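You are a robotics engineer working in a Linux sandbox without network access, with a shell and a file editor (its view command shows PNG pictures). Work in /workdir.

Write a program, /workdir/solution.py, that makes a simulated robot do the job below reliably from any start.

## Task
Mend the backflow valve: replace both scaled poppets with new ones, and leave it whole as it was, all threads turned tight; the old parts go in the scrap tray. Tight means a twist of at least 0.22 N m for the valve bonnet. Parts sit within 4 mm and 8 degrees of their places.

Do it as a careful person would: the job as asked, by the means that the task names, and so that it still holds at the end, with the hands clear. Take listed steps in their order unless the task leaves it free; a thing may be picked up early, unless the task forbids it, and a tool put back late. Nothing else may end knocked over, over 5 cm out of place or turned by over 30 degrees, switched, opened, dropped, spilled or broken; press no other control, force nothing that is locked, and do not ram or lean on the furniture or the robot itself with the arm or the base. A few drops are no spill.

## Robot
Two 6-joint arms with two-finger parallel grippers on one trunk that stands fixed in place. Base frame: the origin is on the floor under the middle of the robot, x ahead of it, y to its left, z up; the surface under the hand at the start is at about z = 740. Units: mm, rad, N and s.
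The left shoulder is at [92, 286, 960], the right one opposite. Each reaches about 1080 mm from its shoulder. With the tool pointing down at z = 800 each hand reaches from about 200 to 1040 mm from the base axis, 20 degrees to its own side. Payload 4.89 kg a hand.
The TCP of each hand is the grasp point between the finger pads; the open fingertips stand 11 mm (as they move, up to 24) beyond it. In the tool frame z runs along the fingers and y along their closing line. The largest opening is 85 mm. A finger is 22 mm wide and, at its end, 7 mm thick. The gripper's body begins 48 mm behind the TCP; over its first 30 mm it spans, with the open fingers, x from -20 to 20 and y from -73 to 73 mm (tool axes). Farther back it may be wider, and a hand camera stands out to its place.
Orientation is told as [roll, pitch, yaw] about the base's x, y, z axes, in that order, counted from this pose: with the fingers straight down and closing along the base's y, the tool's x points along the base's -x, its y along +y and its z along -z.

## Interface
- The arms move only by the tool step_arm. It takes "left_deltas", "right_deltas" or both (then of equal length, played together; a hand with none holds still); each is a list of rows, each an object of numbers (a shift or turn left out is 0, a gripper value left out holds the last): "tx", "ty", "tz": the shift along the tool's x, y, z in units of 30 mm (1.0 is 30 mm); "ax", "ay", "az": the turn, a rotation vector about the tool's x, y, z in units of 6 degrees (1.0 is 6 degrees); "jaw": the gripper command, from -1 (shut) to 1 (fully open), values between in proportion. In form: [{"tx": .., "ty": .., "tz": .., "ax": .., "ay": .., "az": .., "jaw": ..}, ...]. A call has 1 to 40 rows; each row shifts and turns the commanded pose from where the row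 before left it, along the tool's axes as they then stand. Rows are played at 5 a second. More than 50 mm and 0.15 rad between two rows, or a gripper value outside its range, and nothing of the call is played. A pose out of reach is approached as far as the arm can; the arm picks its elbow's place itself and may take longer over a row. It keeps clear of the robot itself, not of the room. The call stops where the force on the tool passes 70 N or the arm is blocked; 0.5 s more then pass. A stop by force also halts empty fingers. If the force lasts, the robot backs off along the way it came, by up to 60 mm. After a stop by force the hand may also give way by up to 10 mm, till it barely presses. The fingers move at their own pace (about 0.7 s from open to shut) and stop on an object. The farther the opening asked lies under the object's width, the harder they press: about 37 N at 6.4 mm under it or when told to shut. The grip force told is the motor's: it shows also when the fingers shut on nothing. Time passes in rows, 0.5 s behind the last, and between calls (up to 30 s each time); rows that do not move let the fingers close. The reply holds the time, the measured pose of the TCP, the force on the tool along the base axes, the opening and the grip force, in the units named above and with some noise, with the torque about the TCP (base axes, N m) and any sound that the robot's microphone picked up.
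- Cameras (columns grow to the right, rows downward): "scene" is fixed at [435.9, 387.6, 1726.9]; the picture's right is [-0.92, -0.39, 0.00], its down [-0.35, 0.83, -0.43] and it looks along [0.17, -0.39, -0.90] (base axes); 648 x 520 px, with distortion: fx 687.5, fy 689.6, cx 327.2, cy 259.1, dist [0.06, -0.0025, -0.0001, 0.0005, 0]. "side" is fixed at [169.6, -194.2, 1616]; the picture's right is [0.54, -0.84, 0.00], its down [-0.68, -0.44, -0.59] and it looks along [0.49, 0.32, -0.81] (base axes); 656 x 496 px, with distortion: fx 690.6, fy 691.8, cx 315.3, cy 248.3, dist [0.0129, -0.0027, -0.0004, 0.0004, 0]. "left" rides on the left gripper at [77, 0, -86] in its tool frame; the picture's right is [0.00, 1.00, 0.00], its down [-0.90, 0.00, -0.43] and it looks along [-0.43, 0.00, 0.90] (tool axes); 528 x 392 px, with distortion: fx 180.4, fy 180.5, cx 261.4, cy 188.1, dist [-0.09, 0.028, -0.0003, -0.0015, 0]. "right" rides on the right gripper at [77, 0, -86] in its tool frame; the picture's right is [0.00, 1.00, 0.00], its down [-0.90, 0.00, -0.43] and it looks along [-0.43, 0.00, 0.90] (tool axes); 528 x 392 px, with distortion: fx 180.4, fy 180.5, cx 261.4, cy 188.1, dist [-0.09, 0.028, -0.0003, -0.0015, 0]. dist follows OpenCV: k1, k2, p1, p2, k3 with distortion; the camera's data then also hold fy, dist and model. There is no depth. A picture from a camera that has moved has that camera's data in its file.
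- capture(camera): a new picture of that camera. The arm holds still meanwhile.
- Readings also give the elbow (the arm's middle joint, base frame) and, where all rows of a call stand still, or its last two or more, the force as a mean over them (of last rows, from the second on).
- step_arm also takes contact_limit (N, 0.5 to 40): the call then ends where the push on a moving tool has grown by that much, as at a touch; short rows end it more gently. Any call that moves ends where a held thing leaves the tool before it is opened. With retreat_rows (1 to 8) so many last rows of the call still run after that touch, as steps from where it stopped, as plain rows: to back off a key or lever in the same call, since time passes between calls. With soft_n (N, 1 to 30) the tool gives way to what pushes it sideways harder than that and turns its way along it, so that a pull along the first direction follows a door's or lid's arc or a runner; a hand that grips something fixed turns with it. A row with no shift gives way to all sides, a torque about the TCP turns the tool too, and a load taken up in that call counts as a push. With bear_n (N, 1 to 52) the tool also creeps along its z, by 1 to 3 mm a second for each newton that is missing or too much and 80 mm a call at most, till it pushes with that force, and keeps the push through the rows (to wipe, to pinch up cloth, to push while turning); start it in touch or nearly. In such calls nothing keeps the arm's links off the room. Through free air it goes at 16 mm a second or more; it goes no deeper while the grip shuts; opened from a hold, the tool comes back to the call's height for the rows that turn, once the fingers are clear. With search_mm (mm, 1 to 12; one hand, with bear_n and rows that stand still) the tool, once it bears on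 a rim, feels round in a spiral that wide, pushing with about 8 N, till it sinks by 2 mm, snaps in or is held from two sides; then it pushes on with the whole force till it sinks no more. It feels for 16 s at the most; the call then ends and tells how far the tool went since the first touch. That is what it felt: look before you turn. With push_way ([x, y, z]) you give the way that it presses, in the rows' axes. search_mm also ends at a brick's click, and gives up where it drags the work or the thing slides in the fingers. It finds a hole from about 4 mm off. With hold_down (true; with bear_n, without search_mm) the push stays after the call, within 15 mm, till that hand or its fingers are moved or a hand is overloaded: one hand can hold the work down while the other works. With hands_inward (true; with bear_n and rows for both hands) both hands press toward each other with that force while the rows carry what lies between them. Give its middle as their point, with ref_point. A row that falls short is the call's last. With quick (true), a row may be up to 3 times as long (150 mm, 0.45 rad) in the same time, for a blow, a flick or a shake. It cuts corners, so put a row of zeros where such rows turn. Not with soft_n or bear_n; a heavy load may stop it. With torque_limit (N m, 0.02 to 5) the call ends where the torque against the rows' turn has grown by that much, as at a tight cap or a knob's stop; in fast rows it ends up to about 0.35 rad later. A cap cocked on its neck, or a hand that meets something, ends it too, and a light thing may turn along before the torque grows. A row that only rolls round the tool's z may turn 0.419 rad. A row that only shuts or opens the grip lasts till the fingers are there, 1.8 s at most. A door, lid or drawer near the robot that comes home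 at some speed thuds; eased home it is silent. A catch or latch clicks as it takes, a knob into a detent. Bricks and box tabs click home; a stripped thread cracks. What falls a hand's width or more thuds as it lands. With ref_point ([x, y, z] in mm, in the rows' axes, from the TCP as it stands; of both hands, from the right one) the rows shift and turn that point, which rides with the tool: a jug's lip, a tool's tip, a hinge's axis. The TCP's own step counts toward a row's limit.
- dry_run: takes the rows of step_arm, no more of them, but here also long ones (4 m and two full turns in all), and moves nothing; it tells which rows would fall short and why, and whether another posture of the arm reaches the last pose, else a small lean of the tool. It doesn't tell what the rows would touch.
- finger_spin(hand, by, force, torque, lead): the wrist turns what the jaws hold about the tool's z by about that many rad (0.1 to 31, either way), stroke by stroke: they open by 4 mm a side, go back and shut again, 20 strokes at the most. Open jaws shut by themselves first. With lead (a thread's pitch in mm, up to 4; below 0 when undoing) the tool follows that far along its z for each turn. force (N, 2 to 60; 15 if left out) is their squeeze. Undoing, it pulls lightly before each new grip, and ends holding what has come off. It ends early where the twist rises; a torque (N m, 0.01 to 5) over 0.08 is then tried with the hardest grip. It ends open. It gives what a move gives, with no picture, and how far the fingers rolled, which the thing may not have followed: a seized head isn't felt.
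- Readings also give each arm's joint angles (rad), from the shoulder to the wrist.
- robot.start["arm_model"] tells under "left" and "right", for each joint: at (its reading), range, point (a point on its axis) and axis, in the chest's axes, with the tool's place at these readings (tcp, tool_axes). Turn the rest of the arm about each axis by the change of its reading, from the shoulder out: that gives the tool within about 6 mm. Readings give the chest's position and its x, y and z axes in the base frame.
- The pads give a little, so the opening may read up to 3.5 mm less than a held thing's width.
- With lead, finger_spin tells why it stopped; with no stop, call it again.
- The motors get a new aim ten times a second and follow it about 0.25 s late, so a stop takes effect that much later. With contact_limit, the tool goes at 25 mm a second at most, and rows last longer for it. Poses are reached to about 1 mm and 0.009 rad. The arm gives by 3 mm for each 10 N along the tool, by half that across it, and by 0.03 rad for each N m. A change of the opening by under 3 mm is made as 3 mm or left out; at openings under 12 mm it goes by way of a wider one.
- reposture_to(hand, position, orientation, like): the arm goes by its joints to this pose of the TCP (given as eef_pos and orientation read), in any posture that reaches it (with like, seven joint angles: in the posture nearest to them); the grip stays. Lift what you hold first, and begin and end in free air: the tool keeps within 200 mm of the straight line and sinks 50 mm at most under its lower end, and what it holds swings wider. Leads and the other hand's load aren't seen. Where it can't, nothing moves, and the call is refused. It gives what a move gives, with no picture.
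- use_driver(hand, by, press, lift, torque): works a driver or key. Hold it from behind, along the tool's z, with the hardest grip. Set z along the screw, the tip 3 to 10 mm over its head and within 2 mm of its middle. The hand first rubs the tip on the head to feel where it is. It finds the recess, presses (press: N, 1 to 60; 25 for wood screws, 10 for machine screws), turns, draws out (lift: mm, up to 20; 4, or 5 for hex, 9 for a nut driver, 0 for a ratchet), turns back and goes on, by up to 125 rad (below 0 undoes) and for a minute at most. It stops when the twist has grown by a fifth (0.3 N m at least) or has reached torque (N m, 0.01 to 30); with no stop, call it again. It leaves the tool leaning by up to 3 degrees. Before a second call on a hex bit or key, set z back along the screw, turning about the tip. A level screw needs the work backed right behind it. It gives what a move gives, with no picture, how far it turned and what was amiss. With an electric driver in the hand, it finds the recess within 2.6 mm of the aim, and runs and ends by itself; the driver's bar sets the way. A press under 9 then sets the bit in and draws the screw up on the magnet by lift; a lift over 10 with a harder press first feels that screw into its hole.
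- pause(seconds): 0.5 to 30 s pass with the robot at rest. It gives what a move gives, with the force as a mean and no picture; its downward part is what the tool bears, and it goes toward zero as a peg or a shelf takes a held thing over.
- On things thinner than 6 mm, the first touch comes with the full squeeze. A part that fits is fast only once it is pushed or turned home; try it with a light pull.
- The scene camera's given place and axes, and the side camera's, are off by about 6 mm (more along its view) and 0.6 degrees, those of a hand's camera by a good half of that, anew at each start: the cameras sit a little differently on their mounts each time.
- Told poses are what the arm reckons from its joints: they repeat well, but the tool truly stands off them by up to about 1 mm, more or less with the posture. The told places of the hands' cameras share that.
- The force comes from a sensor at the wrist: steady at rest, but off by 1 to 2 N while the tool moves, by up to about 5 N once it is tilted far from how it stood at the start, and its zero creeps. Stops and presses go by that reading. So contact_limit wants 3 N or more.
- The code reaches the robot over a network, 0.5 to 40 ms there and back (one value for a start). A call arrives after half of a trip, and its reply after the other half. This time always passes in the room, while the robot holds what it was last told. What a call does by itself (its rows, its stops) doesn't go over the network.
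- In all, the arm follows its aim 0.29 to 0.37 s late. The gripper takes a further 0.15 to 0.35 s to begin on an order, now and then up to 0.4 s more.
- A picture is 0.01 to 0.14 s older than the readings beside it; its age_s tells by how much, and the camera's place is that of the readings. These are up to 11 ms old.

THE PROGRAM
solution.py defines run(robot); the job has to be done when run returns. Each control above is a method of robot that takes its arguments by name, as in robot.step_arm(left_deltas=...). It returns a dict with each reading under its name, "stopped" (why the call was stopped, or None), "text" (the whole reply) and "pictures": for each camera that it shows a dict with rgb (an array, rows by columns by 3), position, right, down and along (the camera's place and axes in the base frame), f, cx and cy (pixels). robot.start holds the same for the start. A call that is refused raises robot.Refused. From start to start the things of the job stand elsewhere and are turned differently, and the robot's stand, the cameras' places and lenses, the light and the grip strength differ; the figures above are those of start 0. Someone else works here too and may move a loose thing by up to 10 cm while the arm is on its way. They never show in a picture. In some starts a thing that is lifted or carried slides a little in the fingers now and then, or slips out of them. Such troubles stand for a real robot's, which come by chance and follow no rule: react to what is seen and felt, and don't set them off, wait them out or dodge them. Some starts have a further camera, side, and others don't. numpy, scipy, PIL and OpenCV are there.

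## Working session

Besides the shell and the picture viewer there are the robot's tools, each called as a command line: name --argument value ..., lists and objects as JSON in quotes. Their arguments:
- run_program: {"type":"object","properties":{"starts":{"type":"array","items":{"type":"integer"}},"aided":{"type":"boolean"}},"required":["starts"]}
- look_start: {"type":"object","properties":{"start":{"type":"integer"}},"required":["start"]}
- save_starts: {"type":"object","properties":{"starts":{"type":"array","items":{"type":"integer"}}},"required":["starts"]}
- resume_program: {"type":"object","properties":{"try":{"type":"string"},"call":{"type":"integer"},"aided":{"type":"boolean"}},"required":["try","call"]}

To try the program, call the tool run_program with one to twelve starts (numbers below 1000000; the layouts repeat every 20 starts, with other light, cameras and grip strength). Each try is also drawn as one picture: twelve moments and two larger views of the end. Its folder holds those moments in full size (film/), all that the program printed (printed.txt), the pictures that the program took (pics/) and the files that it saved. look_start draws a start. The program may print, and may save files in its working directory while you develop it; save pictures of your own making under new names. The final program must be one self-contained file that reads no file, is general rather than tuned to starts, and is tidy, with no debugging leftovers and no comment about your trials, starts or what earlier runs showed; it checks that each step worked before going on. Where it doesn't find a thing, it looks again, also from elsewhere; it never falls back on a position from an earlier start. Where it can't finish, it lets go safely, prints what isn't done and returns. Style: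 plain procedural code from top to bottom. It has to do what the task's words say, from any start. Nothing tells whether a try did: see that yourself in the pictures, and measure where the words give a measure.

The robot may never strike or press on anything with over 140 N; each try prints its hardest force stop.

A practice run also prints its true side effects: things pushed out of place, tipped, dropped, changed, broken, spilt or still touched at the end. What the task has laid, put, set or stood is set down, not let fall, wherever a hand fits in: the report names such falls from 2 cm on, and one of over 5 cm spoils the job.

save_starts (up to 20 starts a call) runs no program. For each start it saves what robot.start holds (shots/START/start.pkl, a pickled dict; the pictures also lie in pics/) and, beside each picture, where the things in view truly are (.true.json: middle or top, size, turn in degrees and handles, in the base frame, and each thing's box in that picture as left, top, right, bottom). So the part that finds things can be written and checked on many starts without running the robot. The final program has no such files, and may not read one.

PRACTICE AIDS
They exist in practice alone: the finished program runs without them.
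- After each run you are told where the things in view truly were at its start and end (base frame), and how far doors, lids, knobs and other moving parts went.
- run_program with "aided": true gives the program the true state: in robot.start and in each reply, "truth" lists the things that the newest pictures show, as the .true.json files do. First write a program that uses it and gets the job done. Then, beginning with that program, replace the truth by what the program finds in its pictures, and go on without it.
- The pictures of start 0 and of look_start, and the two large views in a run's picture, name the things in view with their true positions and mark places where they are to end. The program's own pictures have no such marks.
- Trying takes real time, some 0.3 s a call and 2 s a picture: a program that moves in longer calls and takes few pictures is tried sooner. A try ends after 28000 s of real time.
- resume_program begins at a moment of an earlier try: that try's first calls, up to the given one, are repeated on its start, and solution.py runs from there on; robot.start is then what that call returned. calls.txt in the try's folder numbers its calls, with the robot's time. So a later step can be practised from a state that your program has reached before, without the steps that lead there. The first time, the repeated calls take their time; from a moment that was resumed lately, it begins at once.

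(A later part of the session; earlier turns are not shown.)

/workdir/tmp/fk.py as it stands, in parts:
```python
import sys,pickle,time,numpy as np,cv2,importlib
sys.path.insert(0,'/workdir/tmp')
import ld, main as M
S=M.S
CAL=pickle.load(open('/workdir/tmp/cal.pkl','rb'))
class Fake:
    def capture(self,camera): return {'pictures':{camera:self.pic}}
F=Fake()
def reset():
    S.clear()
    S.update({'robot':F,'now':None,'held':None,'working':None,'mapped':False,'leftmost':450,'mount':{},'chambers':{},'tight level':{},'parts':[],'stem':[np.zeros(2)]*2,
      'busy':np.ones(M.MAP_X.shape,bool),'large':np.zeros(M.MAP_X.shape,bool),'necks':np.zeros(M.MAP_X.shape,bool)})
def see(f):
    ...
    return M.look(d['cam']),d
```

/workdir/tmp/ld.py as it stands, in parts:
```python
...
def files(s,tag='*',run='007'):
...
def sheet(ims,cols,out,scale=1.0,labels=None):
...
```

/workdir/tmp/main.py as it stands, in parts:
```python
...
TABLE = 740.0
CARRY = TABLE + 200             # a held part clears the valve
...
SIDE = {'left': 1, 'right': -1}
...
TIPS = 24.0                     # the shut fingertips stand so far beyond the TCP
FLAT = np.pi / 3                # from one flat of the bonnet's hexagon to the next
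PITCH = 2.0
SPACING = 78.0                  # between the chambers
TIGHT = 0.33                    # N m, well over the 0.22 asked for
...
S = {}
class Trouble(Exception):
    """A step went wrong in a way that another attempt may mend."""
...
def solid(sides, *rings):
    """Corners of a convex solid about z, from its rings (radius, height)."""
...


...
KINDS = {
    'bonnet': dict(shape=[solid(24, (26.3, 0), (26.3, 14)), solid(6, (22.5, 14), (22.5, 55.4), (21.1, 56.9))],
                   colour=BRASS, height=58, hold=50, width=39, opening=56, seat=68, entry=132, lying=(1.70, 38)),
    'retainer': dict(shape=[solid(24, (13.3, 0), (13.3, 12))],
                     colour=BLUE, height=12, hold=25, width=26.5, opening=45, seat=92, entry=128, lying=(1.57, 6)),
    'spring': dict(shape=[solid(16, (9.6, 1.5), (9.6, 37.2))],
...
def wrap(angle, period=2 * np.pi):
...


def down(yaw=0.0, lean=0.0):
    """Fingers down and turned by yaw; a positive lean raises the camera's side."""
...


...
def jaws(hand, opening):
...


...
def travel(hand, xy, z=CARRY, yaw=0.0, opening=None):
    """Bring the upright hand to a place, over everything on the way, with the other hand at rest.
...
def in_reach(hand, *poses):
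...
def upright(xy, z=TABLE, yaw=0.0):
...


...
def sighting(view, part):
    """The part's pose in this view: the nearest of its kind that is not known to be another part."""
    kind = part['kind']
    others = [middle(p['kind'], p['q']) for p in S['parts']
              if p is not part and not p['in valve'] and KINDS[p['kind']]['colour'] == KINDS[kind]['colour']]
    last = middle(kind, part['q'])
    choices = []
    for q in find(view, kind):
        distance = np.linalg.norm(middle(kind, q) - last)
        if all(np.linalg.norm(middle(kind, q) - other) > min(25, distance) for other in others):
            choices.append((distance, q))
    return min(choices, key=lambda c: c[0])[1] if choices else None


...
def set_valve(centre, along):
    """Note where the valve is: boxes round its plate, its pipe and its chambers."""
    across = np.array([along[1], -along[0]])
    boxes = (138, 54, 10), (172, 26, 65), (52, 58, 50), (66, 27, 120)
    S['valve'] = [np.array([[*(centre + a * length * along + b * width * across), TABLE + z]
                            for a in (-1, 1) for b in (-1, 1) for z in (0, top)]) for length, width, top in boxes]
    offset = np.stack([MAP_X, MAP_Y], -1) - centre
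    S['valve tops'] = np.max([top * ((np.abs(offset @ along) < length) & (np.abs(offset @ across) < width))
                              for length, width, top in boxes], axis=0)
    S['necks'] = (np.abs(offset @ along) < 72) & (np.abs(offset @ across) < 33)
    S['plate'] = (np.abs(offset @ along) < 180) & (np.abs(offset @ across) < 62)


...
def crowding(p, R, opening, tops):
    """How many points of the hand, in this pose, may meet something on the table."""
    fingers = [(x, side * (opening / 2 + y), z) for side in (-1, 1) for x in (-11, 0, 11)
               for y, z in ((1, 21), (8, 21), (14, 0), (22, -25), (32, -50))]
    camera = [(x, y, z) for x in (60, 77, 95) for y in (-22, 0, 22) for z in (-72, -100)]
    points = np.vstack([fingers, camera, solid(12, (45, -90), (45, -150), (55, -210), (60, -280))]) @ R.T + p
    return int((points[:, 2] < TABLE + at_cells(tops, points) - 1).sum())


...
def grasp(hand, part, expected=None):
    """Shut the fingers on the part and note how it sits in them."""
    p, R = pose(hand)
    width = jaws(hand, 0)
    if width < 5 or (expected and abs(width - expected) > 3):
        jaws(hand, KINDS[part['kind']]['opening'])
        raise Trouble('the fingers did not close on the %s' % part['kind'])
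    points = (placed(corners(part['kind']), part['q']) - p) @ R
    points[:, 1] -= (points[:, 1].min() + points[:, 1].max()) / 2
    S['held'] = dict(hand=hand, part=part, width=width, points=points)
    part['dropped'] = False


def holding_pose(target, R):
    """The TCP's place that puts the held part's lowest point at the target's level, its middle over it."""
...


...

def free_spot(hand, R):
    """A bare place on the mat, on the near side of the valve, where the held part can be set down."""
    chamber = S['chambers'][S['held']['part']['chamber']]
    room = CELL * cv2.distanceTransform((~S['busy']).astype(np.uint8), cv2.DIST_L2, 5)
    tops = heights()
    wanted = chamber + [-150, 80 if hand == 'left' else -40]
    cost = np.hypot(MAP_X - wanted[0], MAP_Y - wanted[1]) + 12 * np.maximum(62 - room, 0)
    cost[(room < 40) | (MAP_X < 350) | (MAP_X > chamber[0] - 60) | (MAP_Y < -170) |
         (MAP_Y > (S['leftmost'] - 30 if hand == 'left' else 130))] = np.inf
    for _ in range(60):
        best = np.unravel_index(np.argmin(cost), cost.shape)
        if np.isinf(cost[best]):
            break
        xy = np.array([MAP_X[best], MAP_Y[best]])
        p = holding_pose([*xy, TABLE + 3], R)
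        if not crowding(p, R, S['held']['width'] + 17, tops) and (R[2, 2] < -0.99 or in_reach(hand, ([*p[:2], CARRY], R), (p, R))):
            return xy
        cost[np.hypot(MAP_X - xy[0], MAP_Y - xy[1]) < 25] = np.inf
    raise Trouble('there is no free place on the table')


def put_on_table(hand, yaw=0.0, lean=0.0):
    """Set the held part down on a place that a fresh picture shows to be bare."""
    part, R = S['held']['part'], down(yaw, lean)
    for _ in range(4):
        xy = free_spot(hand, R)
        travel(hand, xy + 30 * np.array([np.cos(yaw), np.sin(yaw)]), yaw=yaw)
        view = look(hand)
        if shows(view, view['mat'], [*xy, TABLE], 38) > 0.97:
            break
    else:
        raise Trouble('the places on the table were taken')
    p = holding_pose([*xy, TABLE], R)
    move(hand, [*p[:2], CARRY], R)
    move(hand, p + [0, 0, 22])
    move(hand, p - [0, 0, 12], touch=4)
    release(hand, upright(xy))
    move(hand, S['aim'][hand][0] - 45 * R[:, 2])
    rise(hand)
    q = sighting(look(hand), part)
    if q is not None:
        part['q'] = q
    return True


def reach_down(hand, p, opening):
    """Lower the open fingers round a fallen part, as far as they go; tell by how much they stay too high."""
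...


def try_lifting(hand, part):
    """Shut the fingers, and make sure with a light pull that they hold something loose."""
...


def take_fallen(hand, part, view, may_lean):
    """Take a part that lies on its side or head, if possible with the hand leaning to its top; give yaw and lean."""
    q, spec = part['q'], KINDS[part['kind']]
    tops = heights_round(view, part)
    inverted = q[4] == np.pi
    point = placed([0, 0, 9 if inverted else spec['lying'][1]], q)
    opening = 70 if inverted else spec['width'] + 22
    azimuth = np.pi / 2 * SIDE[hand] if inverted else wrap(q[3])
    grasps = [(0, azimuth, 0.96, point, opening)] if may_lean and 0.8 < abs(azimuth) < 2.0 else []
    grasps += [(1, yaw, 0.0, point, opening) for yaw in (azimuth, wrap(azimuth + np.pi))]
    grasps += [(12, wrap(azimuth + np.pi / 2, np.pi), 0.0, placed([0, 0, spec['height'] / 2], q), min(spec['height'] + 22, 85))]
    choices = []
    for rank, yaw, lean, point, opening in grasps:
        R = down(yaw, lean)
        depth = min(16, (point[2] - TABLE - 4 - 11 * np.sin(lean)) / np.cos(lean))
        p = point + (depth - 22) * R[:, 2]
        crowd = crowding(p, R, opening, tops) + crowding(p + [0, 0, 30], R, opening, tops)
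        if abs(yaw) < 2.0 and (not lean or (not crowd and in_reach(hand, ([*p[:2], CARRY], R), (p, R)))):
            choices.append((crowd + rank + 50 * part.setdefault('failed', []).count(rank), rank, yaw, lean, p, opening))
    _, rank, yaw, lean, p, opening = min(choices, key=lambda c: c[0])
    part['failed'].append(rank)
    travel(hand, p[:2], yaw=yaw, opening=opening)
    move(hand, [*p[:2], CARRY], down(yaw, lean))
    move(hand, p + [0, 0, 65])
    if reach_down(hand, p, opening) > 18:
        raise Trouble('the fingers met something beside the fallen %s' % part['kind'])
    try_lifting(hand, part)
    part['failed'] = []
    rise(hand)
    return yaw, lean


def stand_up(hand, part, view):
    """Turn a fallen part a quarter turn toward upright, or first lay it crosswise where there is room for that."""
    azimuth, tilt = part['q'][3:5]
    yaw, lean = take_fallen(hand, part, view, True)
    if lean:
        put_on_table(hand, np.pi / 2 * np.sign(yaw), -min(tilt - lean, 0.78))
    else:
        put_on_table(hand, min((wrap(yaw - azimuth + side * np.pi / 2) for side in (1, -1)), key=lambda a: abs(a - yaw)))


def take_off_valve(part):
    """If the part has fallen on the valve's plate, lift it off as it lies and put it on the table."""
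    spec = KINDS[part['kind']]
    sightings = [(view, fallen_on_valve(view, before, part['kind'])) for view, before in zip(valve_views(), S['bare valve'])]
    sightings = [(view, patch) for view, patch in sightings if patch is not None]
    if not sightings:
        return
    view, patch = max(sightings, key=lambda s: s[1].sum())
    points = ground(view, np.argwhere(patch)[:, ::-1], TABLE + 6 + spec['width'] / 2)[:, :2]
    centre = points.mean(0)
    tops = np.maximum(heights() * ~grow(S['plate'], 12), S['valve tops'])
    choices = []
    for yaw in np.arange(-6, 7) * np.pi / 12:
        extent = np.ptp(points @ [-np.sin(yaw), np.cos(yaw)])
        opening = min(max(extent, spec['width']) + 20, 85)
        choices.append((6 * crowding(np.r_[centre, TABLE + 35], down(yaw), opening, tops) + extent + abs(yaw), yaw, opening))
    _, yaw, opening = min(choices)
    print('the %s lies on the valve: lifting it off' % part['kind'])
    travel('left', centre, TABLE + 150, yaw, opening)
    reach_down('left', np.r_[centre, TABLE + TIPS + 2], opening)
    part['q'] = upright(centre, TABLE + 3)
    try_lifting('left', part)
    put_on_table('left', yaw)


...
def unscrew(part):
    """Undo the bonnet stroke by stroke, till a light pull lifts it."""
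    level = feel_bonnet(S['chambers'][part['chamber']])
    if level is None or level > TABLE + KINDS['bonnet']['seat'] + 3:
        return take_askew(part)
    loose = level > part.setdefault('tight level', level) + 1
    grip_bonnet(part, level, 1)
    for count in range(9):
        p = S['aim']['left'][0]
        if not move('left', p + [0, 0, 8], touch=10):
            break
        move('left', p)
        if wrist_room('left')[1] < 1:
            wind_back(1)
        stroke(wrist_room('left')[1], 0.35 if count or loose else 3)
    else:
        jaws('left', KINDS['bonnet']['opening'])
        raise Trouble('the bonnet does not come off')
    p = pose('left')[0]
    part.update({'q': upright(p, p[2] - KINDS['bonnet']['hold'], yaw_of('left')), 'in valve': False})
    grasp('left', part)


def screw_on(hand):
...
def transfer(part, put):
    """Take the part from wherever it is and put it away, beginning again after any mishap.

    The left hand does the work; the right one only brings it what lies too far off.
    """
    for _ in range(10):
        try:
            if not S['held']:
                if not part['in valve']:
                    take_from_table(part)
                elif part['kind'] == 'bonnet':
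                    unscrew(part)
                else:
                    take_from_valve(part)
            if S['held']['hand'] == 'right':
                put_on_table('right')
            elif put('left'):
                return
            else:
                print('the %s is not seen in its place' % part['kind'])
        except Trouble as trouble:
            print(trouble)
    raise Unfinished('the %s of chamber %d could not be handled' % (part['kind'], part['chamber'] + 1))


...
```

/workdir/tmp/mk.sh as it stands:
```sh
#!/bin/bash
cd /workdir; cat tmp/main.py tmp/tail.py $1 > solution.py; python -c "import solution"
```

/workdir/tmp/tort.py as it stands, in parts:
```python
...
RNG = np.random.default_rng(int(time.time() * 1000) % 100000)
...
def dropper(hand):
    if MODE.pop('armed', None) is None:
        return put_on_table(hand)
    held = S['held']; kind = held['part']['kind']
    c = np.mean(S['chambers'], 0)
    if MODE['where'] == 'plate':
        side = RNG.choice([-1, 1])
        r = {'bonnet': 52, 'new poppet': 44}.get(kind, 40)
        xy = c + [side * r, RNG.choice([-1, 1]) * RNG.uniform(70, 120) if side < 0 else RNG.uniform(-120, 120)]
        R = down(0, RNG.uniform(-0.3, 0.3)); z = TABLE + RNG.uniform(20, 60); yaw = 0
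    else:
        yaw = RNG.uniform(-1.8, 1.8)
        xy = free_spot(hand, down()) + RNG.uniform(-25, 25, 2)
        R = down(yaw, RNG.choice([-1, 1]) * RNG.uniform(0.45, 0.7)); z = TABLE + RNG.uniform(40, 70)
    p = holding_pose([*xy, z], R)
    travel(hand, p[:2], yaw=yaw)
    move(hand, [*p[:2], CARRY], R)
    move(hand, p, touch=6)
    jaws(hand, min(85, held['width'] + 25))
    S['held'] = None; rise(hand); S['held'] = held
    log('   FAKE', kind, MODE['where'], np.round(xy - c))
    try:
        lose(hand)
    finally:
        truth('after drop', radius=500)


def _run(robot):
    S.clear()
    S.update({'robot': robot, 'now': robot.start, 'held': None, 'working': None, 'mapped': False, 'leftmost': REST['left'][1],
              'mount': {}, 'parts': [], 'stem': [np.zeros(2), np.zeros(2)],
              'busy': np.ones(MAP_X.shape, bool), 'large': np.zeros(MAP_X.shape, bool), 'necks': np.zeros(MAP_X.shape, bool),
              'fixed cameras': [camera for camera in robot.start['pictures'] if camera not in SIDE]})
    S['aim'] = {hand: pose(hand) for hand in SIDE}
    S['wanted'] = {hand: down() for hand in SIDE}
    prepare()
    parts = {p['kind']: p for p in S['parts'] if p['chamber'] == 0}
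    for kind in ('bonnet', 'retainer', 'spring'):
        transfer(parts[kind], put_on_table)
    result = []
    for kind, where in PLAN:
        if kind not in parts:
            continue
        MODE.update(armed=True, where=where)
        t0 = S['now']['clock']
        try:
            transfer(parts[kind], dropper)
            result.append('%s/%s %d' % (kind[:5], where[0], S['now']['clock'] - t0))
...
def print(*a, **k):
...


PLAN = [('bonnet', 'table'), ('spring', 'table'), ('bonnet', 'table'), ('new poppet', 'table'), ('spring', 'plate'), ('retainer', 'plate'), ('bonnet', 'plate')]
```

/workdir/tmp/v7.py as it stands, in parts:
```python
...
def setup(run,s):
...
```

```bash
cd /workdir; sed -n 248,268p runs/020_start5/log.txt | cut -c1-330; echo; sed -n 596,616p runs/020_start5/log.txt | cut -c1-250; echo; sed -n 810,826p runs/020_start3/log.txt | cut -c1-250; echo;  sed -n 728,746p runs/020_start0/log.txt | cut -c1-250; cat tmp/v7.py tmp/v8.py
```

```text
#204  l 288.1 p [468.6, 10.7, 939.8] o [0.0, 0.0, -0.688] j -0.136 F [0.2, 0.0, 0.4] T -0.03 w 45.1 | 
   FAKE spring table [-214.   76.]
#205 lose l 291.6 p [468.7, 10.6, 939.8] o [0.0, 0.0, -0.688] j -0.136 F [-0.1, 0.3, 0.3] T -0.03 w 45.1 | 
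   TRUTH after drop popp [-76, -288, 34] t0; popp [105, 47, 34] t0; spri [-187, 54, 10] t90; reta [-235, 17, 6] t0; bonn [0, 39, 91] t0; bonn [-131, 94, 29] t0; popp [0, -39, 78] t0
PRINT the spring slipped out of the fingers
#207 take_from_table>locate>travel l 293.3 p [468.0, 10.9, 940.0] o [0.0, 0.0, 0.003] j 0.557 F [0.4, -0.3, 0.2] T -0.01 w 45.1 | 
#208 PIC 43 left take_from_table>locate
   SIGHT spring 0 (array([494.9,  -9.3, 749.5]), array([-41.3,  90. ,  30. ]), 'truth-d [-1.9  1.5] z 750.0 tilt 90 yaw -131.0')
#209 take_from_table>locate>travel l 294.9 p [509.5, -22.5, 939.6] o [0.002, 0.002, 0.002] j 0.565 F [-0.3, 0.5, 0.3] T -0.01 w 45.1 | 
#210 PIC 44 left take_from_table>locate
   SIGHT spring 0 (array([494.4,  -9.1, 749.5]), array([-41.2,  90. ,  30. ]), 'truth-d [-1.4  1.2] z 750.0 tilt 90 yaw -131.0')
PRINT the spring has fallen over
#211 e_from_table>stand_up>take_fallen>travel l 296.1 p [509.5, -22.4, 939.7] o [0.0, 0.0, -0.724] j -0.161 F [-0.6, 0.1, 0.1] T -0.01 w 45.1 | 
#212 e_from_table>stand_up>take_fallen>travel l 297.5 p [511.9, -24.4, 939.9] o [0.0, 0.0, -0.723] j -0.159 F [-0.4, 0.0, 0.3] T -0.02 w 42.4 | 
#213 take_from_table>stand_up>take_fallen l 298.4 p [511.9, -24.4, 940.0] o [0.0, 0.0, -0.723] j -0.159 F [0.0, 0.3, -0.1] T -0.01 w 42.4 | 
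#214 take_from_table>stand_up>take_fallen l 300.0 p [512.4, -24.8, 831.3] o [0.0, -0.002, -0.716] j -0.15 F [-0.2, -0.2, 0.2] T 0.02 w 42.4 | 
#215 take_from_table>stand_up>take_fallen l 303.9 p [512.6, -24.9, 775.0] o [0.003, -0.002, -0.714] j -0.148 F [-0.4, -0.4, 1.1] T 0.0 w 42.4 | stopped in row 17 (left hand): touch; .. the row's line, as far along as the tool got
#216 take_from_table>stand_up>take_fallen l 304.8 p [512.6, -24.9, 780.3] o [0.0, -0.002, -0.714] j -0.15 F [0.3, -0.3, 0.0] T -0.04 w 42.4 | 
#217 e>stand_up>take_fallen>try_lifting>grasp l 306.0 p [512.6, -25.0, 783.0] o [0.0, -0.002, -0.714] j -0.15 F [-0.8, 0.6, 5.0] T -0.01 w 0.0 | stops so far: 1, the hardest at 70 N / stopped in row 1 (left hand): the force on the tool passed its limit at 70 N (the readings are from after the stop); the 
#218 e>stand_up>take_fallen>try_lifting>grasp l 307.6 p [512.6, -25.0, 783.1] o [0.0, -0.002, -0.714] j -0.15 F [0.1, -0.3, -0.4] T 0.0 w 40.0 | stops so far: 1, the hardest at 70 N
PRINT the fingers did not close on the spring

   FAKE spring plate [40. 56.]
#473 lose l 666.0 p [734.9, -19.0, 939.0] o [0.003, 0.038, 0.002] j 0.408 F [0.1, 0.4, -0.1] T -0.02 w 44.9 | stops so far: 1, the hardest at 70 N
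   TRUTH after drop popp [-139, 109, 34] t0; popp [105, 47, 34] t0; spri [42, 58, 26] t0; reta [-235, 17, 6] t0; bonn [0, 39, 91] t0; bonn [-123, 21, 29] t0; popp [0, -39, 78] t0
PRINT the spring slipped out of the fingers
#475 _table>take_off_valve>valve_views>travel l 667.5 p [694.1, -75.2, 939.8] o [0.001, 0.004, 0.0] j 0.496 F [0.3, 0.4, 0.2] T -0.02 w 84.8 | stops so far: 1, the hardest at 70 N
#476 PIC 94 left take_from_table>take_off_valve>valve_views
#477 _table>take_off_valve>valve_views>travel l 669.8 p [694.4, -75.3, 938.8] o [-0.003, -0.004, -2.904] j -2.407 F [0.1, 0.2, 0.5] T -0.03 w 84.8 | stops so far: 1, the hardest at 70 N
#478 _table>take_off_valve>valve_views>travel l 670.6 p [694.2, -75.3, 939.1] o [-0.004, -0.004, -2.899] j -2.403 F [0.3, 0.3, 0.4] T -0.02 w 84.8 | stops so far: 1, the hardest at 70 N
#479 PIC 95 left take_from_table>take_off_valve>valve_views
PRINT the spring lies on the valve: lifting it off
#480 take_from_table>take_off_valve>travel l 672.2 p [694.2, -75.2, 939.3] o [-0.002, -0.004, -1.569] j -1.073 F [0.0, 0.4, 0.1] T -0.02 w 84.8 | stops so far: 1, the hardest at 70 N
#481 take_from_table>take_off_valve>travel l 673.6 p [732.5, -12.3, 939.1] o [0.0, 0.002, -1.571] j -1.168 F [-0.3, 0.0, -0.3] T 0.0 w 40.4 | stops so far: 1, the hardest at 70 N
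#482 take_from_table>take_off_valve>travel l 675.0 p [732.0, -13.3, 889.8] o [0.0, 0.002, -1.571] j -1.166 F [0.2, 0.2, 0.2] T 0.0 w 40.4 | stops so far: 1, the hardest at 70 N
#483 take_from_table>take_off_valve l 676.4 p [731.9, -13.1, 882.2] o [0.0, 0.002, -1.571] j -1.166 F [0.2, -0.1, 0.9] T 0.0 w 40.4 | stops so far: 1, the hardest at 70 N / stopped in row 4 (left hand): touch; .. the row's line, as far along as the t
#484 take_from_table>take_off_valve l 677.2 p [731.8, -13.3, 886.6] o [0.0, 0.002, -1.571] j -1.166 F [0.1, 0.5, 0.3] T -0.02 w 40.4 | stops so far: 1, the hardest at 70 N
#485 m_table>take_off_valve>try_lifting>grasp l 678.6 p [731.8, -13.3, 886.7] o [0.0, 0.002, -1.571] j -1.166 F [0.2, 0.7, 0.2] T -0.02 w 0.0 | stops so far: 1, the hardest at 70 N
#486 m_table>take_off_valve>try_lifting>grasp l 680.0 p [731.8, -13.3, 886.8] o [0.0, 0.002, -1.571] j -1.166 F [0.3, 0.5, 0.1] T -0.02 w 40.0 | stops so far: 1, the hardest at 70 N
PRINT the fingers did not close on the spring
#487 take_from_table>locate>travel l 681.4 p [731.6, -13.1, 940.0] o [0.0, 0.002, -1.571] j -1.166 F [0.2, 0.2, -0.4] T -0.04 w 40.0 | stops so far: 1, the hardest at 70 N
#488 take_from_table>locate>travel l 682.9 p [731.5, -13.1, 940.0] o [0.002, 0.002, 0.002] j 0.407 F [-0.2, 0.6, -0.2] T -0.02 w 40.0 | stops so far: 1, the hardest at 70 N
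#489 take_from_table>locate>travel l 683.7 p [731.5, -13.1, 940.0] o [0.002, 0.002, -0.002] j 0.403 F [0.1, 0.6, 0.0] T -0.02 w 40.0 | stops so far: 1, the hardest at 70 N

PRINT the fingers did not close on the spring
#643 _table>take_off_valve>valve_views>travel l 942.0 p [694.8, -64.5, 939.6] o [0.002, 0.0, 0.002] j 0.485 F [-0.7, -0.3, -0.8] T -0.02 w 40.4 | 
#644 _table>take_off_valve>valve_views>travel l 943.9 p [694.4, -25.0, 939.2] o [0.002, -0.001, 0.002] j 0.44 F [-0.7, -0.1, -0.8] T -0.01 w 85.2 | 
#645 PIC 116 left take_from_table>take_off_valve>valve_views
#646 _table>take_off_valve>valve_views>travel l 946.3 p [694.8, -25.0, 939.7] o [0.0, -0.002, -2.902] j -2.466 F [-0.4, 0.5, 0.0] T 0.0 w 85.2 | 
#647 _table>take_off_valve>valve_views>travel l 947.1 p [694.9, -25.0, 939.7] o [0.0, -0.002, -2.902] j -2.464 F [-0.4, 0.7, -0.1] T 0.0 w 85.2 | 
#648 PIC 117 left take_from_table>take_off_valve>valve_views
PRINT the spring lies on the valve: lifting it off
#649 take_from_table>take_off_valve>travel l 949.6 p [694.6, -24.9, 939.5] o [0.001, -0.002, 0.003] j 0.443 F [-1.0, 0.5, -0.2] T -0.01 w 85.2 | 
#650 take_from_table>take_off_valve>travel l 950.9 p [723.0, -50.2, 940.0] o [0.001, -0.002, 0.003] j 0.456 F [-1.3, 0.5, -0.3] T 0.0 w 50.4 | 
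#651 take_from_table>take_off_valve>travel l 952.3 p [723.2, -50.3, 890.1] o [0.001, -0.002, 0.003] j 0.457 F [-1.4, 0.5, 0.6] T 0.0 w 50.4 | 
#652 take_from_table>take_off_valve l 956.4 p [723.8, -50.8, 832.2] o [0.003, 0.0, 0.002] j 0.454 F [0.3, -0.3, -0.2] T -0.09 w 50.4 | stopped in row 17 (left hand): touch; .. the row's line, as far along as the tool got
#653 take_from_table>take_off_valve l 957.2 p [723.3, -50.5, 838.9] o [0.001, -0.002, 0.003] j 0.456 F [-0.5, 0.4, -0.2] T 0.01 w 50.4 | 
#654 m_table>take_off_valve>try_lifting>grasp l 958.7 p [723.2, -50.6, 838.8] o [0.001, -0.002, 0.003] j 0.457 F [-0.6, 0.4, -0.3] T 0.0 w 0.0 | 
#655 m_table>take_off_valve>try_lifting>grasp l 960.4 p [723.3, -50.6, 838.8] o [0.001, -0.002, 0.003] j 0.457 F [-0.5, 0.4, -0.3] T 0.0 w 40.0 | 
PRINT the fingers did not close on the spring
#656 take_from_table>locate>travel l 962.1 p [723.3, -50.3, 941.0] o [0.001, -0.002, 0.003] j 0.456 F [-0.5, 1.0, -0.4] T -0.01 w 40.0 | 

   FAKE retainer plate [40. 35.]
#582 lose l 827.2 p [638.3, 111.0, 939.1] o [0.0, 0.005, -0.002] j 0.281 F [-0.8, -1.0, -0.3] T 0.0 w 51.4 | 
   TRUTH after drop popp [137, -161, 34] t0; popp [-141, -51, 34] t0; spri [-181, 12, 20] t0; reta [38, 32, 12] t0; bonn [-1, 38, 91] t0; bonn [-164, 98, 29] t0; popp [-1, -40, 78] t0
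PRINT the retainer slipped out of the fingers
#584 _table>take_off_valve>valve_views>travel l 828.7 p [596.2, 75.8, 940.1] o [0.0, 0.005, -0.002] j 0.356 F [0.6, -0.8, -0.2] T -0.01 w 85.1 | 
#585 PIC 116 left take_from_table>take_off_valve>valve_views
#586 _table>take_off_valve>valve_views>travel l 831.1 p [596.2, 75.8, 939.9] o [-0.005, -0.002, -2.899] j -2.539 F [-0.8, -0.4, -0.1] T -0.02 w 85.1 | 
#587 _table>take_off_valve>valve_views>travel l 832.0 p [596.2, 75.8, 939.9] o [-0.005, -0.002, -2.897] j -2.538 F [-0.4, -0.6, -0.2] T -0.02 w 85.1 | 
#588 PIC 117 left take_from_table>take_off_valve>valve_views
PRINT the retainer lies on the valve: lifting it off
#589 take_from_table>take_off_valve>travel l 834.3 p [596.1, 75.7, 940.0] o [-0.002, -0.001, -0.002] j 0.356 F [-0.1, -0.5, -0.2] T -0.03 w 85.1 | 
#590 take_from_table>take_off_valve>travel l 835.8 p [634.5, 109.7, 939.2] o [-0.003, -0.001, -0.002] j 0.286 F [-0.6, -1.3, -0.3] T -0.01 w 49.2 | 
#591 take_from_table>take_off_valve>travel l 837.2 p [635.1, 109.9, 889.8] o [-0.002, -0.001, -0.002] j 0.286 F [-0.6, -1.0, 0.4] T 0.0 w 49.2 | 
#592 take_from_table>take_off_valve l 843.6 p [635.9, 110.5, 782.0] o [-0.003, 0.002, -0.002] j 0.283 F [0.7, -0.4, -2.1] T -0.05 w 49.2 | stopped in row 29 (left hand): touch; .. the row's line, as far along as the tool got
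#593 take_from_table>take_off_valve l 844.5 p [634.6, 110.0, 788.8] o [-0.003, 0.0, -0.002] j 0.284 F [0.0, -1.0, -0.3] T -0.03 w 49.2 | 
#594 m_table>take_off_valve>try_lifting>grasp l 845.9 p [635.5, 111.2, 788.6] o [-0.005, 0.005, -0.004] j 0.279 F [2.6, 1.6, -1.3] T -0.08 w 0.0 | 
#595 m_table>take_off_valve>try_lifting>grasp l 847.4 p [634.7, 109.8, 789.1] o [0.003, 0.007, -0.002] j 0.286 F [0.2, 0.2, 0.2] T -0.03 w 44.8 | 
PRINT the fingers did not close on the retainer
#596 take_from_table>locate>travel l 849.2 p [634.9, 110.0, 940.7] o [0.002, 0.005, -0.002] j 0.286 F [-0.3, -0.8, -0.4] T -0.02 w 44.8 | 
from fk import *
import glob,re
def setup(run,s):
    L=open(f'/workdir/runs/{run}_start{s}/log.txt').read()
    reset(); S['mapped']=True
    S['chambers']=[np.array(c) for c in eval(re.search('CHAMBERS (.*)',L).group(1))]
    M.set_valve(np.mean(S['chambers'],0),(S['chambers'][1]-S['chambers'][0])/78)
    fs=ld.files(s,'valve_views',run)
    S['mount']=ld.load(fs[0])['mount']
    return fs
if __name__=='__main__':
    ims=[];lab=[]
    for s,kind,k in ((0,'bonnet',1),(8,'bonnet',1),(9,'bonnet',1),(1,'spring',2),(5,'old poppet',1)):
        fs=setup('019',s)
        for j in (0,1):
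            b,_=see(fs[j]); v,d=see(fs[2*k+j])
            p=M.fallen_on_valve(v,b,kind)
            cut=lambda a:a[70:210,150:380]
            im=v['rgb'].astype(np.uint8).copy()
            if p is not None: im[M.grow(p,1)&~p]=(255,0,255)
            ims+=[cut(b['rgb'].astype(np.uint8)),cut(im)]; lab+=[s,kind]
    ld.sheet(ims,4,'c.png',1.8,lab)
from v7 import *
run=sys.argv[1]
ims=[];lab=[]
for d0 in sorted(glob.glob(f'/workdir/runs/{run}_*')):
    s=d0.split('start')[1]
    fs=setup(run,s); ref=[see(f)[0] for f in fs[:2]]
    last=None
    for k in range(2,len(fs)):
        v,d=see(fs[k])
        for kind in ('bonnet','retainer','spring','old poppet'):
            p=M.fallen_on_valve(v,ref[k%2],kind)
            if p is not None:
                c=M.centre_of(p)
                if last is not None and any(kind==a and np.linalg.norm(c-b)<4 for a,b in last): continue
                last=(last or [])+[(kind,c)]
                im=v['rgb'].astype(np.uint8).copy(); im[M.grow(p,1)&~p]=(255,0,255)
                ims.append(im[60:210,130:400]); lab.append(f'{s} {kind} {p.sum()}')
print(len(ims)); ld.sheet(ims[:24],4,'c.png',1.4,lab)
```

```bash
cd /workdir/tmp; cat fk.py ld.py; cat > w1.py <<'E'
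from v7 import *
fs=setup('020',0)
ims=[]
for f in fs[:2]:
    v,d=see(f)
    ims.append(v['rgb'].astype(np.uint8)[40:220,120:400])
fs2=ld.files(0,'see_cap','020')
for f in fs2[:2]:
    v,d=see(f); ims.append(v['rgb'].astype(np.uint8)[40:220,120:400])
ld.sheet(ims,2,'c.png',3,['a','b','c','d'])
E
python w1.py
```

```text
import sys,pickle,time,numpy as np,cv2,importlib
sys.path.insert(0,'/workdir/tmp')
import ld, main as M
S=M.S
CAL=pickle.load(open('/workdir/tmp/cal.pkl','rb'))
class Fake:
    def capture(self,camera): return {'pictures':{camera:self.pic}}
F=Fake()
def reset():
    S.clear()
    S.update({'robot':F,'now':None,'held':None,'working':None,'mapped':False,'leftmost':450,'mount':{},'chambers':{},'tight level':{},'parts':[],'stem':[np.zeros(2)]*2,
      'busy':np.ones(M.MAP_X.shape,bool),'large':np.zeros(M.MAP_X.shape,bool),'necks':np.zeros(M.MAP_X.shape,bool)})
def see(f):
    d=ld.load(f); F.pic=d['pic']; S['now']=d['state']
    return M.look(d['cam']),d
import pickle,glob,cv2,numpy as np
def load(f):
    d=pickle.load(open(f,'rb'))
    if d['pic']['rgb'].ndim<3: d['pic']['rgb']=cv2.imdecode(d['pic']['rgb'],1)
    d['f']=f
    return d
def files(s,tag='*',run='007'):
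    return sorted(glob.glob(f'/workdir/runs/{run}_start{s}/s*_{tag}.pkl'))
def sheet(ims,cols,out,scale=1.0,labels=None):
    ims=[cv2.resize(i,None,fx=scale,fy=scale,interpolation=cv2.INTER_CUBIC if scale>1 else cv2.INTER_AREA) for i in ims]
    h=max(i.shape[0] for i in ims); w=max(i.shape[1] for i in ims)
    rows=(len(ims)+cols-1)//cols
    G=np.zeros((rows*h,cols*w,3),np.uint8)
    for k,i in enumerate(ims):
        i=np.ascontiguousarray(i)
        if labels: cv2.putText(i,str(labels[k]),(3,13),0,0.45,(255,255,0),1)
        G[k//cols*h:k//cols*h+i.shape[0],k%cols*w:k%cols*w+i.shape[1]]=i
    cv2.imwrite(out,G[...,::-1])
```

View /workdir/tmp/c.png

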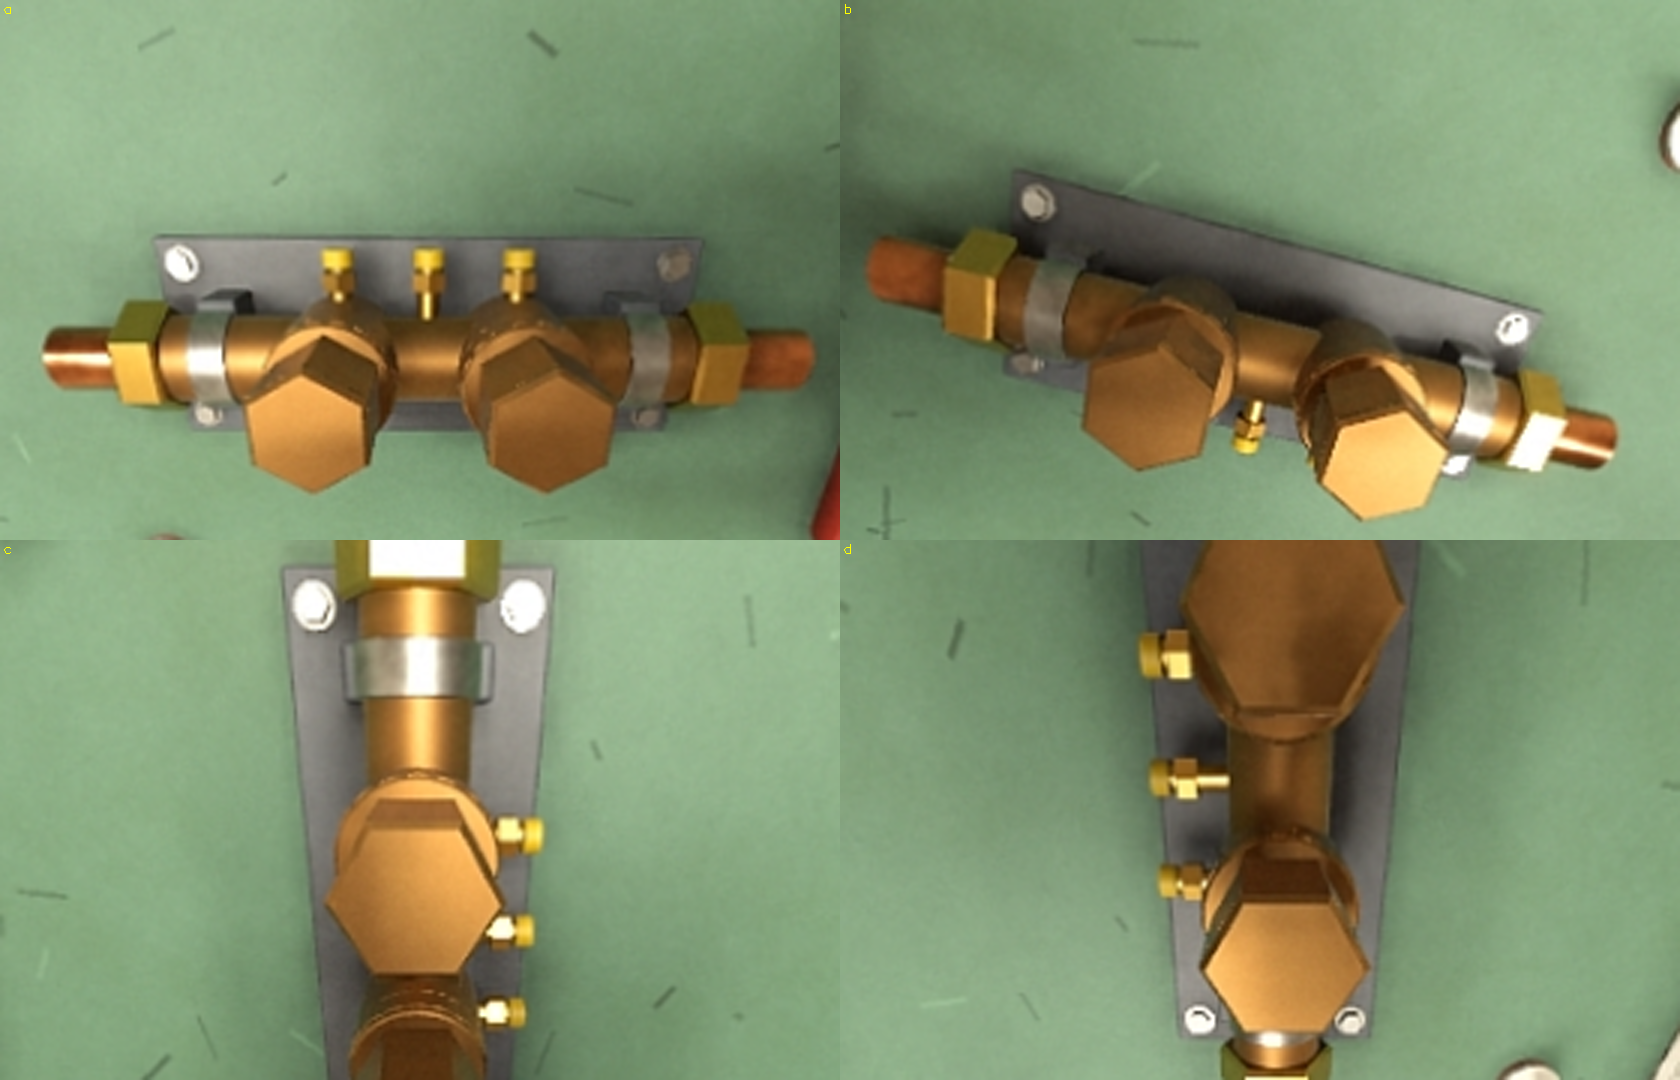

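```bash
cd /workdir/tmp; cp main.py main_020.py; cat > ed.py <<'E'
import re
s=open('main.py').read()
def rep(a,b,n=1):
    global s
    assert s.count(a)==n,(a,s.count(a))
    s=s.replace(a,b)
rep('''    S['valve tops'] = np.max([top * ((np.abs(offset @ along) < length) & (np.abs(offset @ across) < width))
                              for length, width, top in boxes], axis=0)
    S['necks'] = (np.abs(offset @ along) < 72) & (np.abs(offset @ across) < 33)
    S['plate'] = (np.abs(offset @ along) < 180) & (np.abs(offset @ across) < 62)
''','''    u, v = np.abs(offset @ along), offset @ across
    S['valve tops'] = np.max([10 * ((u < 138) & (np.abs(v) < 54)), 65 * ((u < 172) & (np.abs(v) < 22)),
                              50 * ((u < 48) & (v > -56) & (v < 0)), 120 * (np.hypot(u - SPACING / 2, v) < 28)], axis=0)
    S['necks'] = (u < 72) & (np.abs(v) < 33)
    S['plate'] = (u < 180) & (np.abs(v) < 62)
''')
rep('''    camera = [(x, y, z) for x in (60, 77, 95) for y in (-22, 0, 22) for z in (-72, -100)]
    points = np.vstack([fingers, camera, solid(12, (45, -90), (45, -150), (55, -210), (60, -280))]) @ R.T + p
''','''    palm = [(x, y * (63 + opening / 8), z) for x in (-20, 20) for y in np.linspace(-1, 1, 11) for z in (-48, -64, -80)]
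    camera = [(x, y, z) for x in (60, 77, 95) for y in (-22, 0, 22) for z in (-72, -100)]
    wrist = solid(16, *[(38 - z / 13, z) for z in range(-90, -290, -20)])
    points = np.vstack([fingers, palm, camera, wrist]) @ R.T + p
''')
rep('''    S['held'] = dict(hand=hand, part=part, width=width, points=points)
''','''    S['held'] = dict(hand=hand, part=part, width=width, points=points, upright=expected is not None)
''')
rep('''    """Shut the fingers on the part and note how it sits in them."""''','''    """Shut the fingers on the part and note how it sits in them; only an upright part has an expected width."""''')
rep('''    grasp('left', part)

''','''    grasp('left', part, KINDS['bonnet']['width'])

''')
rep('''def free_spot(hand, R):
    """A bare place on the mat, on the near side of the valve, where the held part can be set down."""
''','''def has_room(hand, p, R, opening, tops):
    """Whether the hand can come straight down to this pose without meeting anything."""
    if crowding(p, R, opening, tops) or crowding(p + [0, 0, 30], R, opening, tops):
        return False
    return R[2, 2] < -0.99 or in_reach(hand, ([*p[:2], CARRY], R), (p, R))


def free_spot(hand, R, later=None):
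    """A bare place on the near side of the valve for the held part, with room for a later, leaning grasp too."""
''')
rep('''    for _ in range(60):
        best''','''    opening = S['held']['width'] + 22
    for _ in range(150):
        best''')
rep('''        p = holding_pose([*xy, TABLE + 3], R)
        if not crowding(p, R, S['held']['width'] + 17, tops) and (R[2, 2] < -0.99 or in_reach(hand, ([*p[:2], CARRY], R), (p, R))):
            return xy
''','''        if has_room(hand, holding_pose([*xy, TABLE + 3], R), R, opening, tops) and (later is None or has_room(
                hand, np.r_[xy, TABLE + 10] - 26 * later[:, 2], later, opening + 16, tops)):
            return xy
''')
rep('''def put_on_table(hand, yaw=0.0, lean=0.0):''','''def put_on_table(hand, yaw=0.0, lean=0.0, later=None):''')
rep('''        xy = free_spot(hand, R)
''','''        xy = free_spot(hand, R, later)
''')
rep('''    opening = 70 if inverted else spec['width'] + 22
    azimuth = np.pi / 2 * SIDE[hand] if inverted else wrap(q[3])
    grasps = [(0, azimuth, 0.96, point, opening)] if may_lean and 0.8 < abs(azimuth) < 2.0 else []
    grasps += [(1, yaw, 0.0, point, opening) for yaw in (azimuth, wrap(azimuth + np.pi))]
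''','''    opening = 70 if inverted else spec['width'] + 22
    azimuth = np.pi / 2 * SIDE[hand] if inverted else wrap(q[3])
    grasps = [(0, azimuth, LEAN, point, opening)] if may_lean and 0.8 < abs(azimuth) < 2.0 else []
    grasps += [(rank, yaw, 0.0, point, opening - less) for rank, less in ((1, 0), (2, 9)) for yaw in (azimuth, wrap(azimuth + np.pi))]
''')
rep('''        depth = min(16, (point[2] - TABLE - 4 - 11 * np.sin(lean)) / np.cos(lean))
        p = point + (depth - 22) * R[:, 2]
        crowd = crowding(p, R, opening, tops) + crowding(p + [0, 0, 30], R, opening, tops)
        if abs(yaw) < 2.0 and (not lean or (not crowd and in_reach(hand, ([*p[:2], CARRY], R), (p, R)))):
            choices.append((crowd + rank + 50 * part.setdefault('failed', []).count(rank), rank, yaw, lean, p, opening))
    _, rank, yaw, lean, p, opening = min(choices, key=lambda c: c[0])
''','''        p = point + ((depth - 11 * np.sin(lean)) / np.cos(lean) - 22) * R[:, 2]
        if abs(yaw) < 2.0 and (not lean or has_room(hand, p, R, opening, tops)):
            cost = 2 * crowding(p, R, opening, tops) + rank + 50 * part.setdefault('failed', []).count(rank)
            choices.append((cost, rank, yaw, lean, p, opening))
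    _, rank, yaw, lean, p, opening = min(choices, key=lambda c: c[0])
''')
rep('''    choices = []
    for rank, yaw, lean, point, opening in grasps:
''','''    depth = min(17, point[2] - TABLE - 4)        # of the fingertips under the part's axis
    choices = []
    for rank, yaw, lean, point, opening in grasps:
''')
rep('''    if reach_down(hand, p, opening) > 18:
''','''    if reach_down(hand, p, opening) > depth - 1:
''')
rep('''        put_on_table(hand, min((wrap(yaw - azimuth + side * np.pi / 2) for side in (1, -1)), key=lambda a: abs(a - yaw)))
''','''        side = min((1, -1), key=lambda side: abs(wrap(yaw - azimuth + side * np.pi / 2) - yaw))
        put_on_table(hand, wrap(yaw - azimuth + side * np.pi / 2), later=down(side * np.pi / 2, LEAN))
''')
rep('''PITCH = 2.0
''','''LEAN = 0.96                     # the hand can lean so far and still take a lying part
PITCH = 2.0
''')
rep('''        opening = min(max(extent, spec['width']) + 20, 85)
        choices.append((6 * crowding(np.r_[centre, TABLE + 35], down(yaw), opening, tops) + extent + abs(yaw), yaw, opening))
    _, yaw, opening = min(choices)
    print('the %s lies on the valve: lifting it off' % part['kind'])
    travel('left', centre, TABLE + 150, yaw, opening)
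    reach_down('left', np.r_[centre, TABLE + TIPS + 2], opening)
    part['q'] = upright(centre, TABLE + 3)
    try_lifting('left', part)
    put_on_table('left', yaw)
''','''        opening = min(max(extent, spec['width']) + 18, 85)
        for shift in (0, -5, 5, -10, 10):
            xy = centre + shift * np.array([np.cos(yaw), np.sin(yaw)])
            crowd = crowding(np.r_[xy, TABLE + 35], down(yaw), opening, tops)
            choices.append((3 * crowd + extent + abs(yaw) + abs(shift), yaw, opening, xy))
    print('the %s lies on the valve: lifting it off' % part['kind'])
    for _ in range(4):
        _, yaw, opening, xy = min(choices, key=lambda c: c[0])
        travel('left', xy, TABLE + 150, yaw, opening)
        if reach_down('left', np.r_[xy, TABLE + TIPS + 2], opening) < max(spec['height'], spec['width'] / 2) - 2:
            break
        choices = [c for c in choices if abs(c[1] - yaw) > 0.4 or np.linalg.norm(c[3] - xy) > 7]
    else:
        raise Trouble('the fingers do not reach the %s on the valve' % part['kind'])
    part['q'] = upright(centre, TABLE + 3)
    try_lifting('left', part)
    put_on_table('left', yaw)
''')
rep('''            if S['held']['hand'] == 'right':
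                put_on_table('right')
''','''            if S['held']['hand'] == 'right' or not (S['held']['upright'] or put is put_in_tray):
                put_on_table(S['held']['hand'])
''')
open('main.py','w').write(s)
E
python ed.py && grep -n "def take_fallen" -A36 main.py
```

```text
838:def take_fallen(hand, part, view, may_lean):
839-    """Take a part that lies on its side or head, if possible with the hand leaning to its top; give yaw and lean."""
840-    q, spec = part['q'], KINDS[part['kind']]
841-    tops = heights_round(view, part)
842-    inverted = q[4] == np.pi
843-    point = placed([0, 0, 9 if inverted else spec['lying'][1]], q)
844-    opening = 70 if inverted else spec['width'] + 22
845-    azimuth = np.pi / 2 * SIDE[hand] if inverted else wrap(q[3])
846-    grasps = [(0, azimuth, LEAN, point, opening)] if may_lean and 0.8 < abs(azimuth) < 2.0 else []
847-    grasps += [(rank, yaw, 0.0, point, opening - less) for rank, less in ((1, 0), (2, 9)) for yaw in (azimuth, wrap(azimuth + np.pi))]
848-    grasps += [(12, wrap(azimuth + np.pi / 2, np.pi), 0.0, placed([0, 0, spec['height'] / 2], q), min(spec['height'] + 22, 85))]
849-    depth = min(17, point[2] - TABLE - 4)        # of the fingertips under the part's axis
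850-    choices = []
851-    for rank, yaw, lean, point, opening in grasps:
852-        R = down(yaw, lean)
853-        p = point + ((depth - 11 * np.sin(lean)) / np.cos(lean) - 22) * R[:, 2]
854-        if abs(yaw) < 2.0 and (not lean or has_room(hand, p, R, opening, tops)):
855-            cost = 2 * crowding(p, R, opening, tops) + rank + 50 * part.setdefault('failed', []).count(rank)
856-            choices.append((cost, rank, yaw, lean, p, opening))
857-    _, rank, yaw, lean, p, opening = min(choices, key=lambda c: c[0])
858-    part['failed'].append(rank)
859-    travel(hand, p[:2], yaw=yaw, opening=opening)
860-    move(hand, [*p[:2], CARRY], down(yaw, lean))
861-    move(hand, p + [0, 0, 65])
862-    if reach_down(hand, p, opening) > depth - 1:
863-        raise Trouble('the fingers met something beside the fallen %s' % part['kind'])
864-    try_lifting(hand, part)
865-    part['failed'] = []
866-    rise(hand)
867-    return yaw, lean
868-
869-
870-def stand_up(hand, part, view):
871-    """Turn a fallen part a quarter turn toward upright, or first lay it crosswise where there is room for that."""
872-    azimuth, tilt = part['q'][3:5]
873-    yaw, lean = take_fallen(hand, part, view, True)
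874-    if lean:
```

```bash
cd /workdir/tmp; cat > ed.py <<'E'
s=open('main.py').read()
def rep(a,b,n=1):
    global s
    assert s.count(a)==n,(a,s.count(a))
    s=s.replace(a,b)
rep('''        if reach_down('left', np.r_[xy, TABLE + TIPS + 2], opening) < max(spec['height'], spec['width'] / 2) - 2:
''','''        if reach_down('left', np.r_[xy, TABLE + TIPS + 2], opening) < spec['height'] - 1 and jaws('left', 0) > 5:
''')
open('main.py','w').write(s)
s=open('tort.py').read()
rep('''        R = down(yaw, RNG.choice([-1, 1]) * RNG.uniform(0.45, 0.7)); z = TABLE + RNG.uniform(40, 70)
''','''        R = down(yaw, RNG.choice([-1, 1]) * RNG.uniform(0.45, 0.7)); z = TABLE + RNG.uniform(40, 70)
        if kind == 'bonnet':
            yaw = RNG.choice([-1, 1]) * RNG.uniform(1.0, 2.0)
            R = down(yaw, RNG.uniform(0.9, 1.15)); z = TABLE + RNG.uniform(80, 95)
''')
rep('''    parts = {p['kind']: p for p in S['parts'] if p['chamber'] == 0}
    for kind in ('bonnet', 'retainer', 'spring'):
        transfer(parts[kind], put_on_table)
''','''    index = int(RNG.integers(0, 2))
    parts = {p['kind']: p for p in S['parts'] if p['chamber'] == index}
    for kind in ('bonnet', 'retainer', 'spring'):
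        for p in S['parts']:
            if p['kind'] == kind:
                transfer(p, put_on_table)
''')
rep('''PLAN = [('bonnet', 'table'), ('spring', 'table'), ('bonnet', 'table'), ('new poppet', 'table'), ('spring', 'plate'), ('retainer', 'plate'), ('bonnet', 'plate')]''',
'''PLAN = [('bonnet', 'table'), ('spring', 'table'), ('spring', 'plate'), ('bonnet', 'table'), ('spring', 'plate'), ('retainer', 'plate'), ('bonnet', 'plate')]''')
open('tort.py','w').write(s)
E
python ed.py; cd ..; tmp/mk.sh tmp/tort.py
```

```text
(no output)
```

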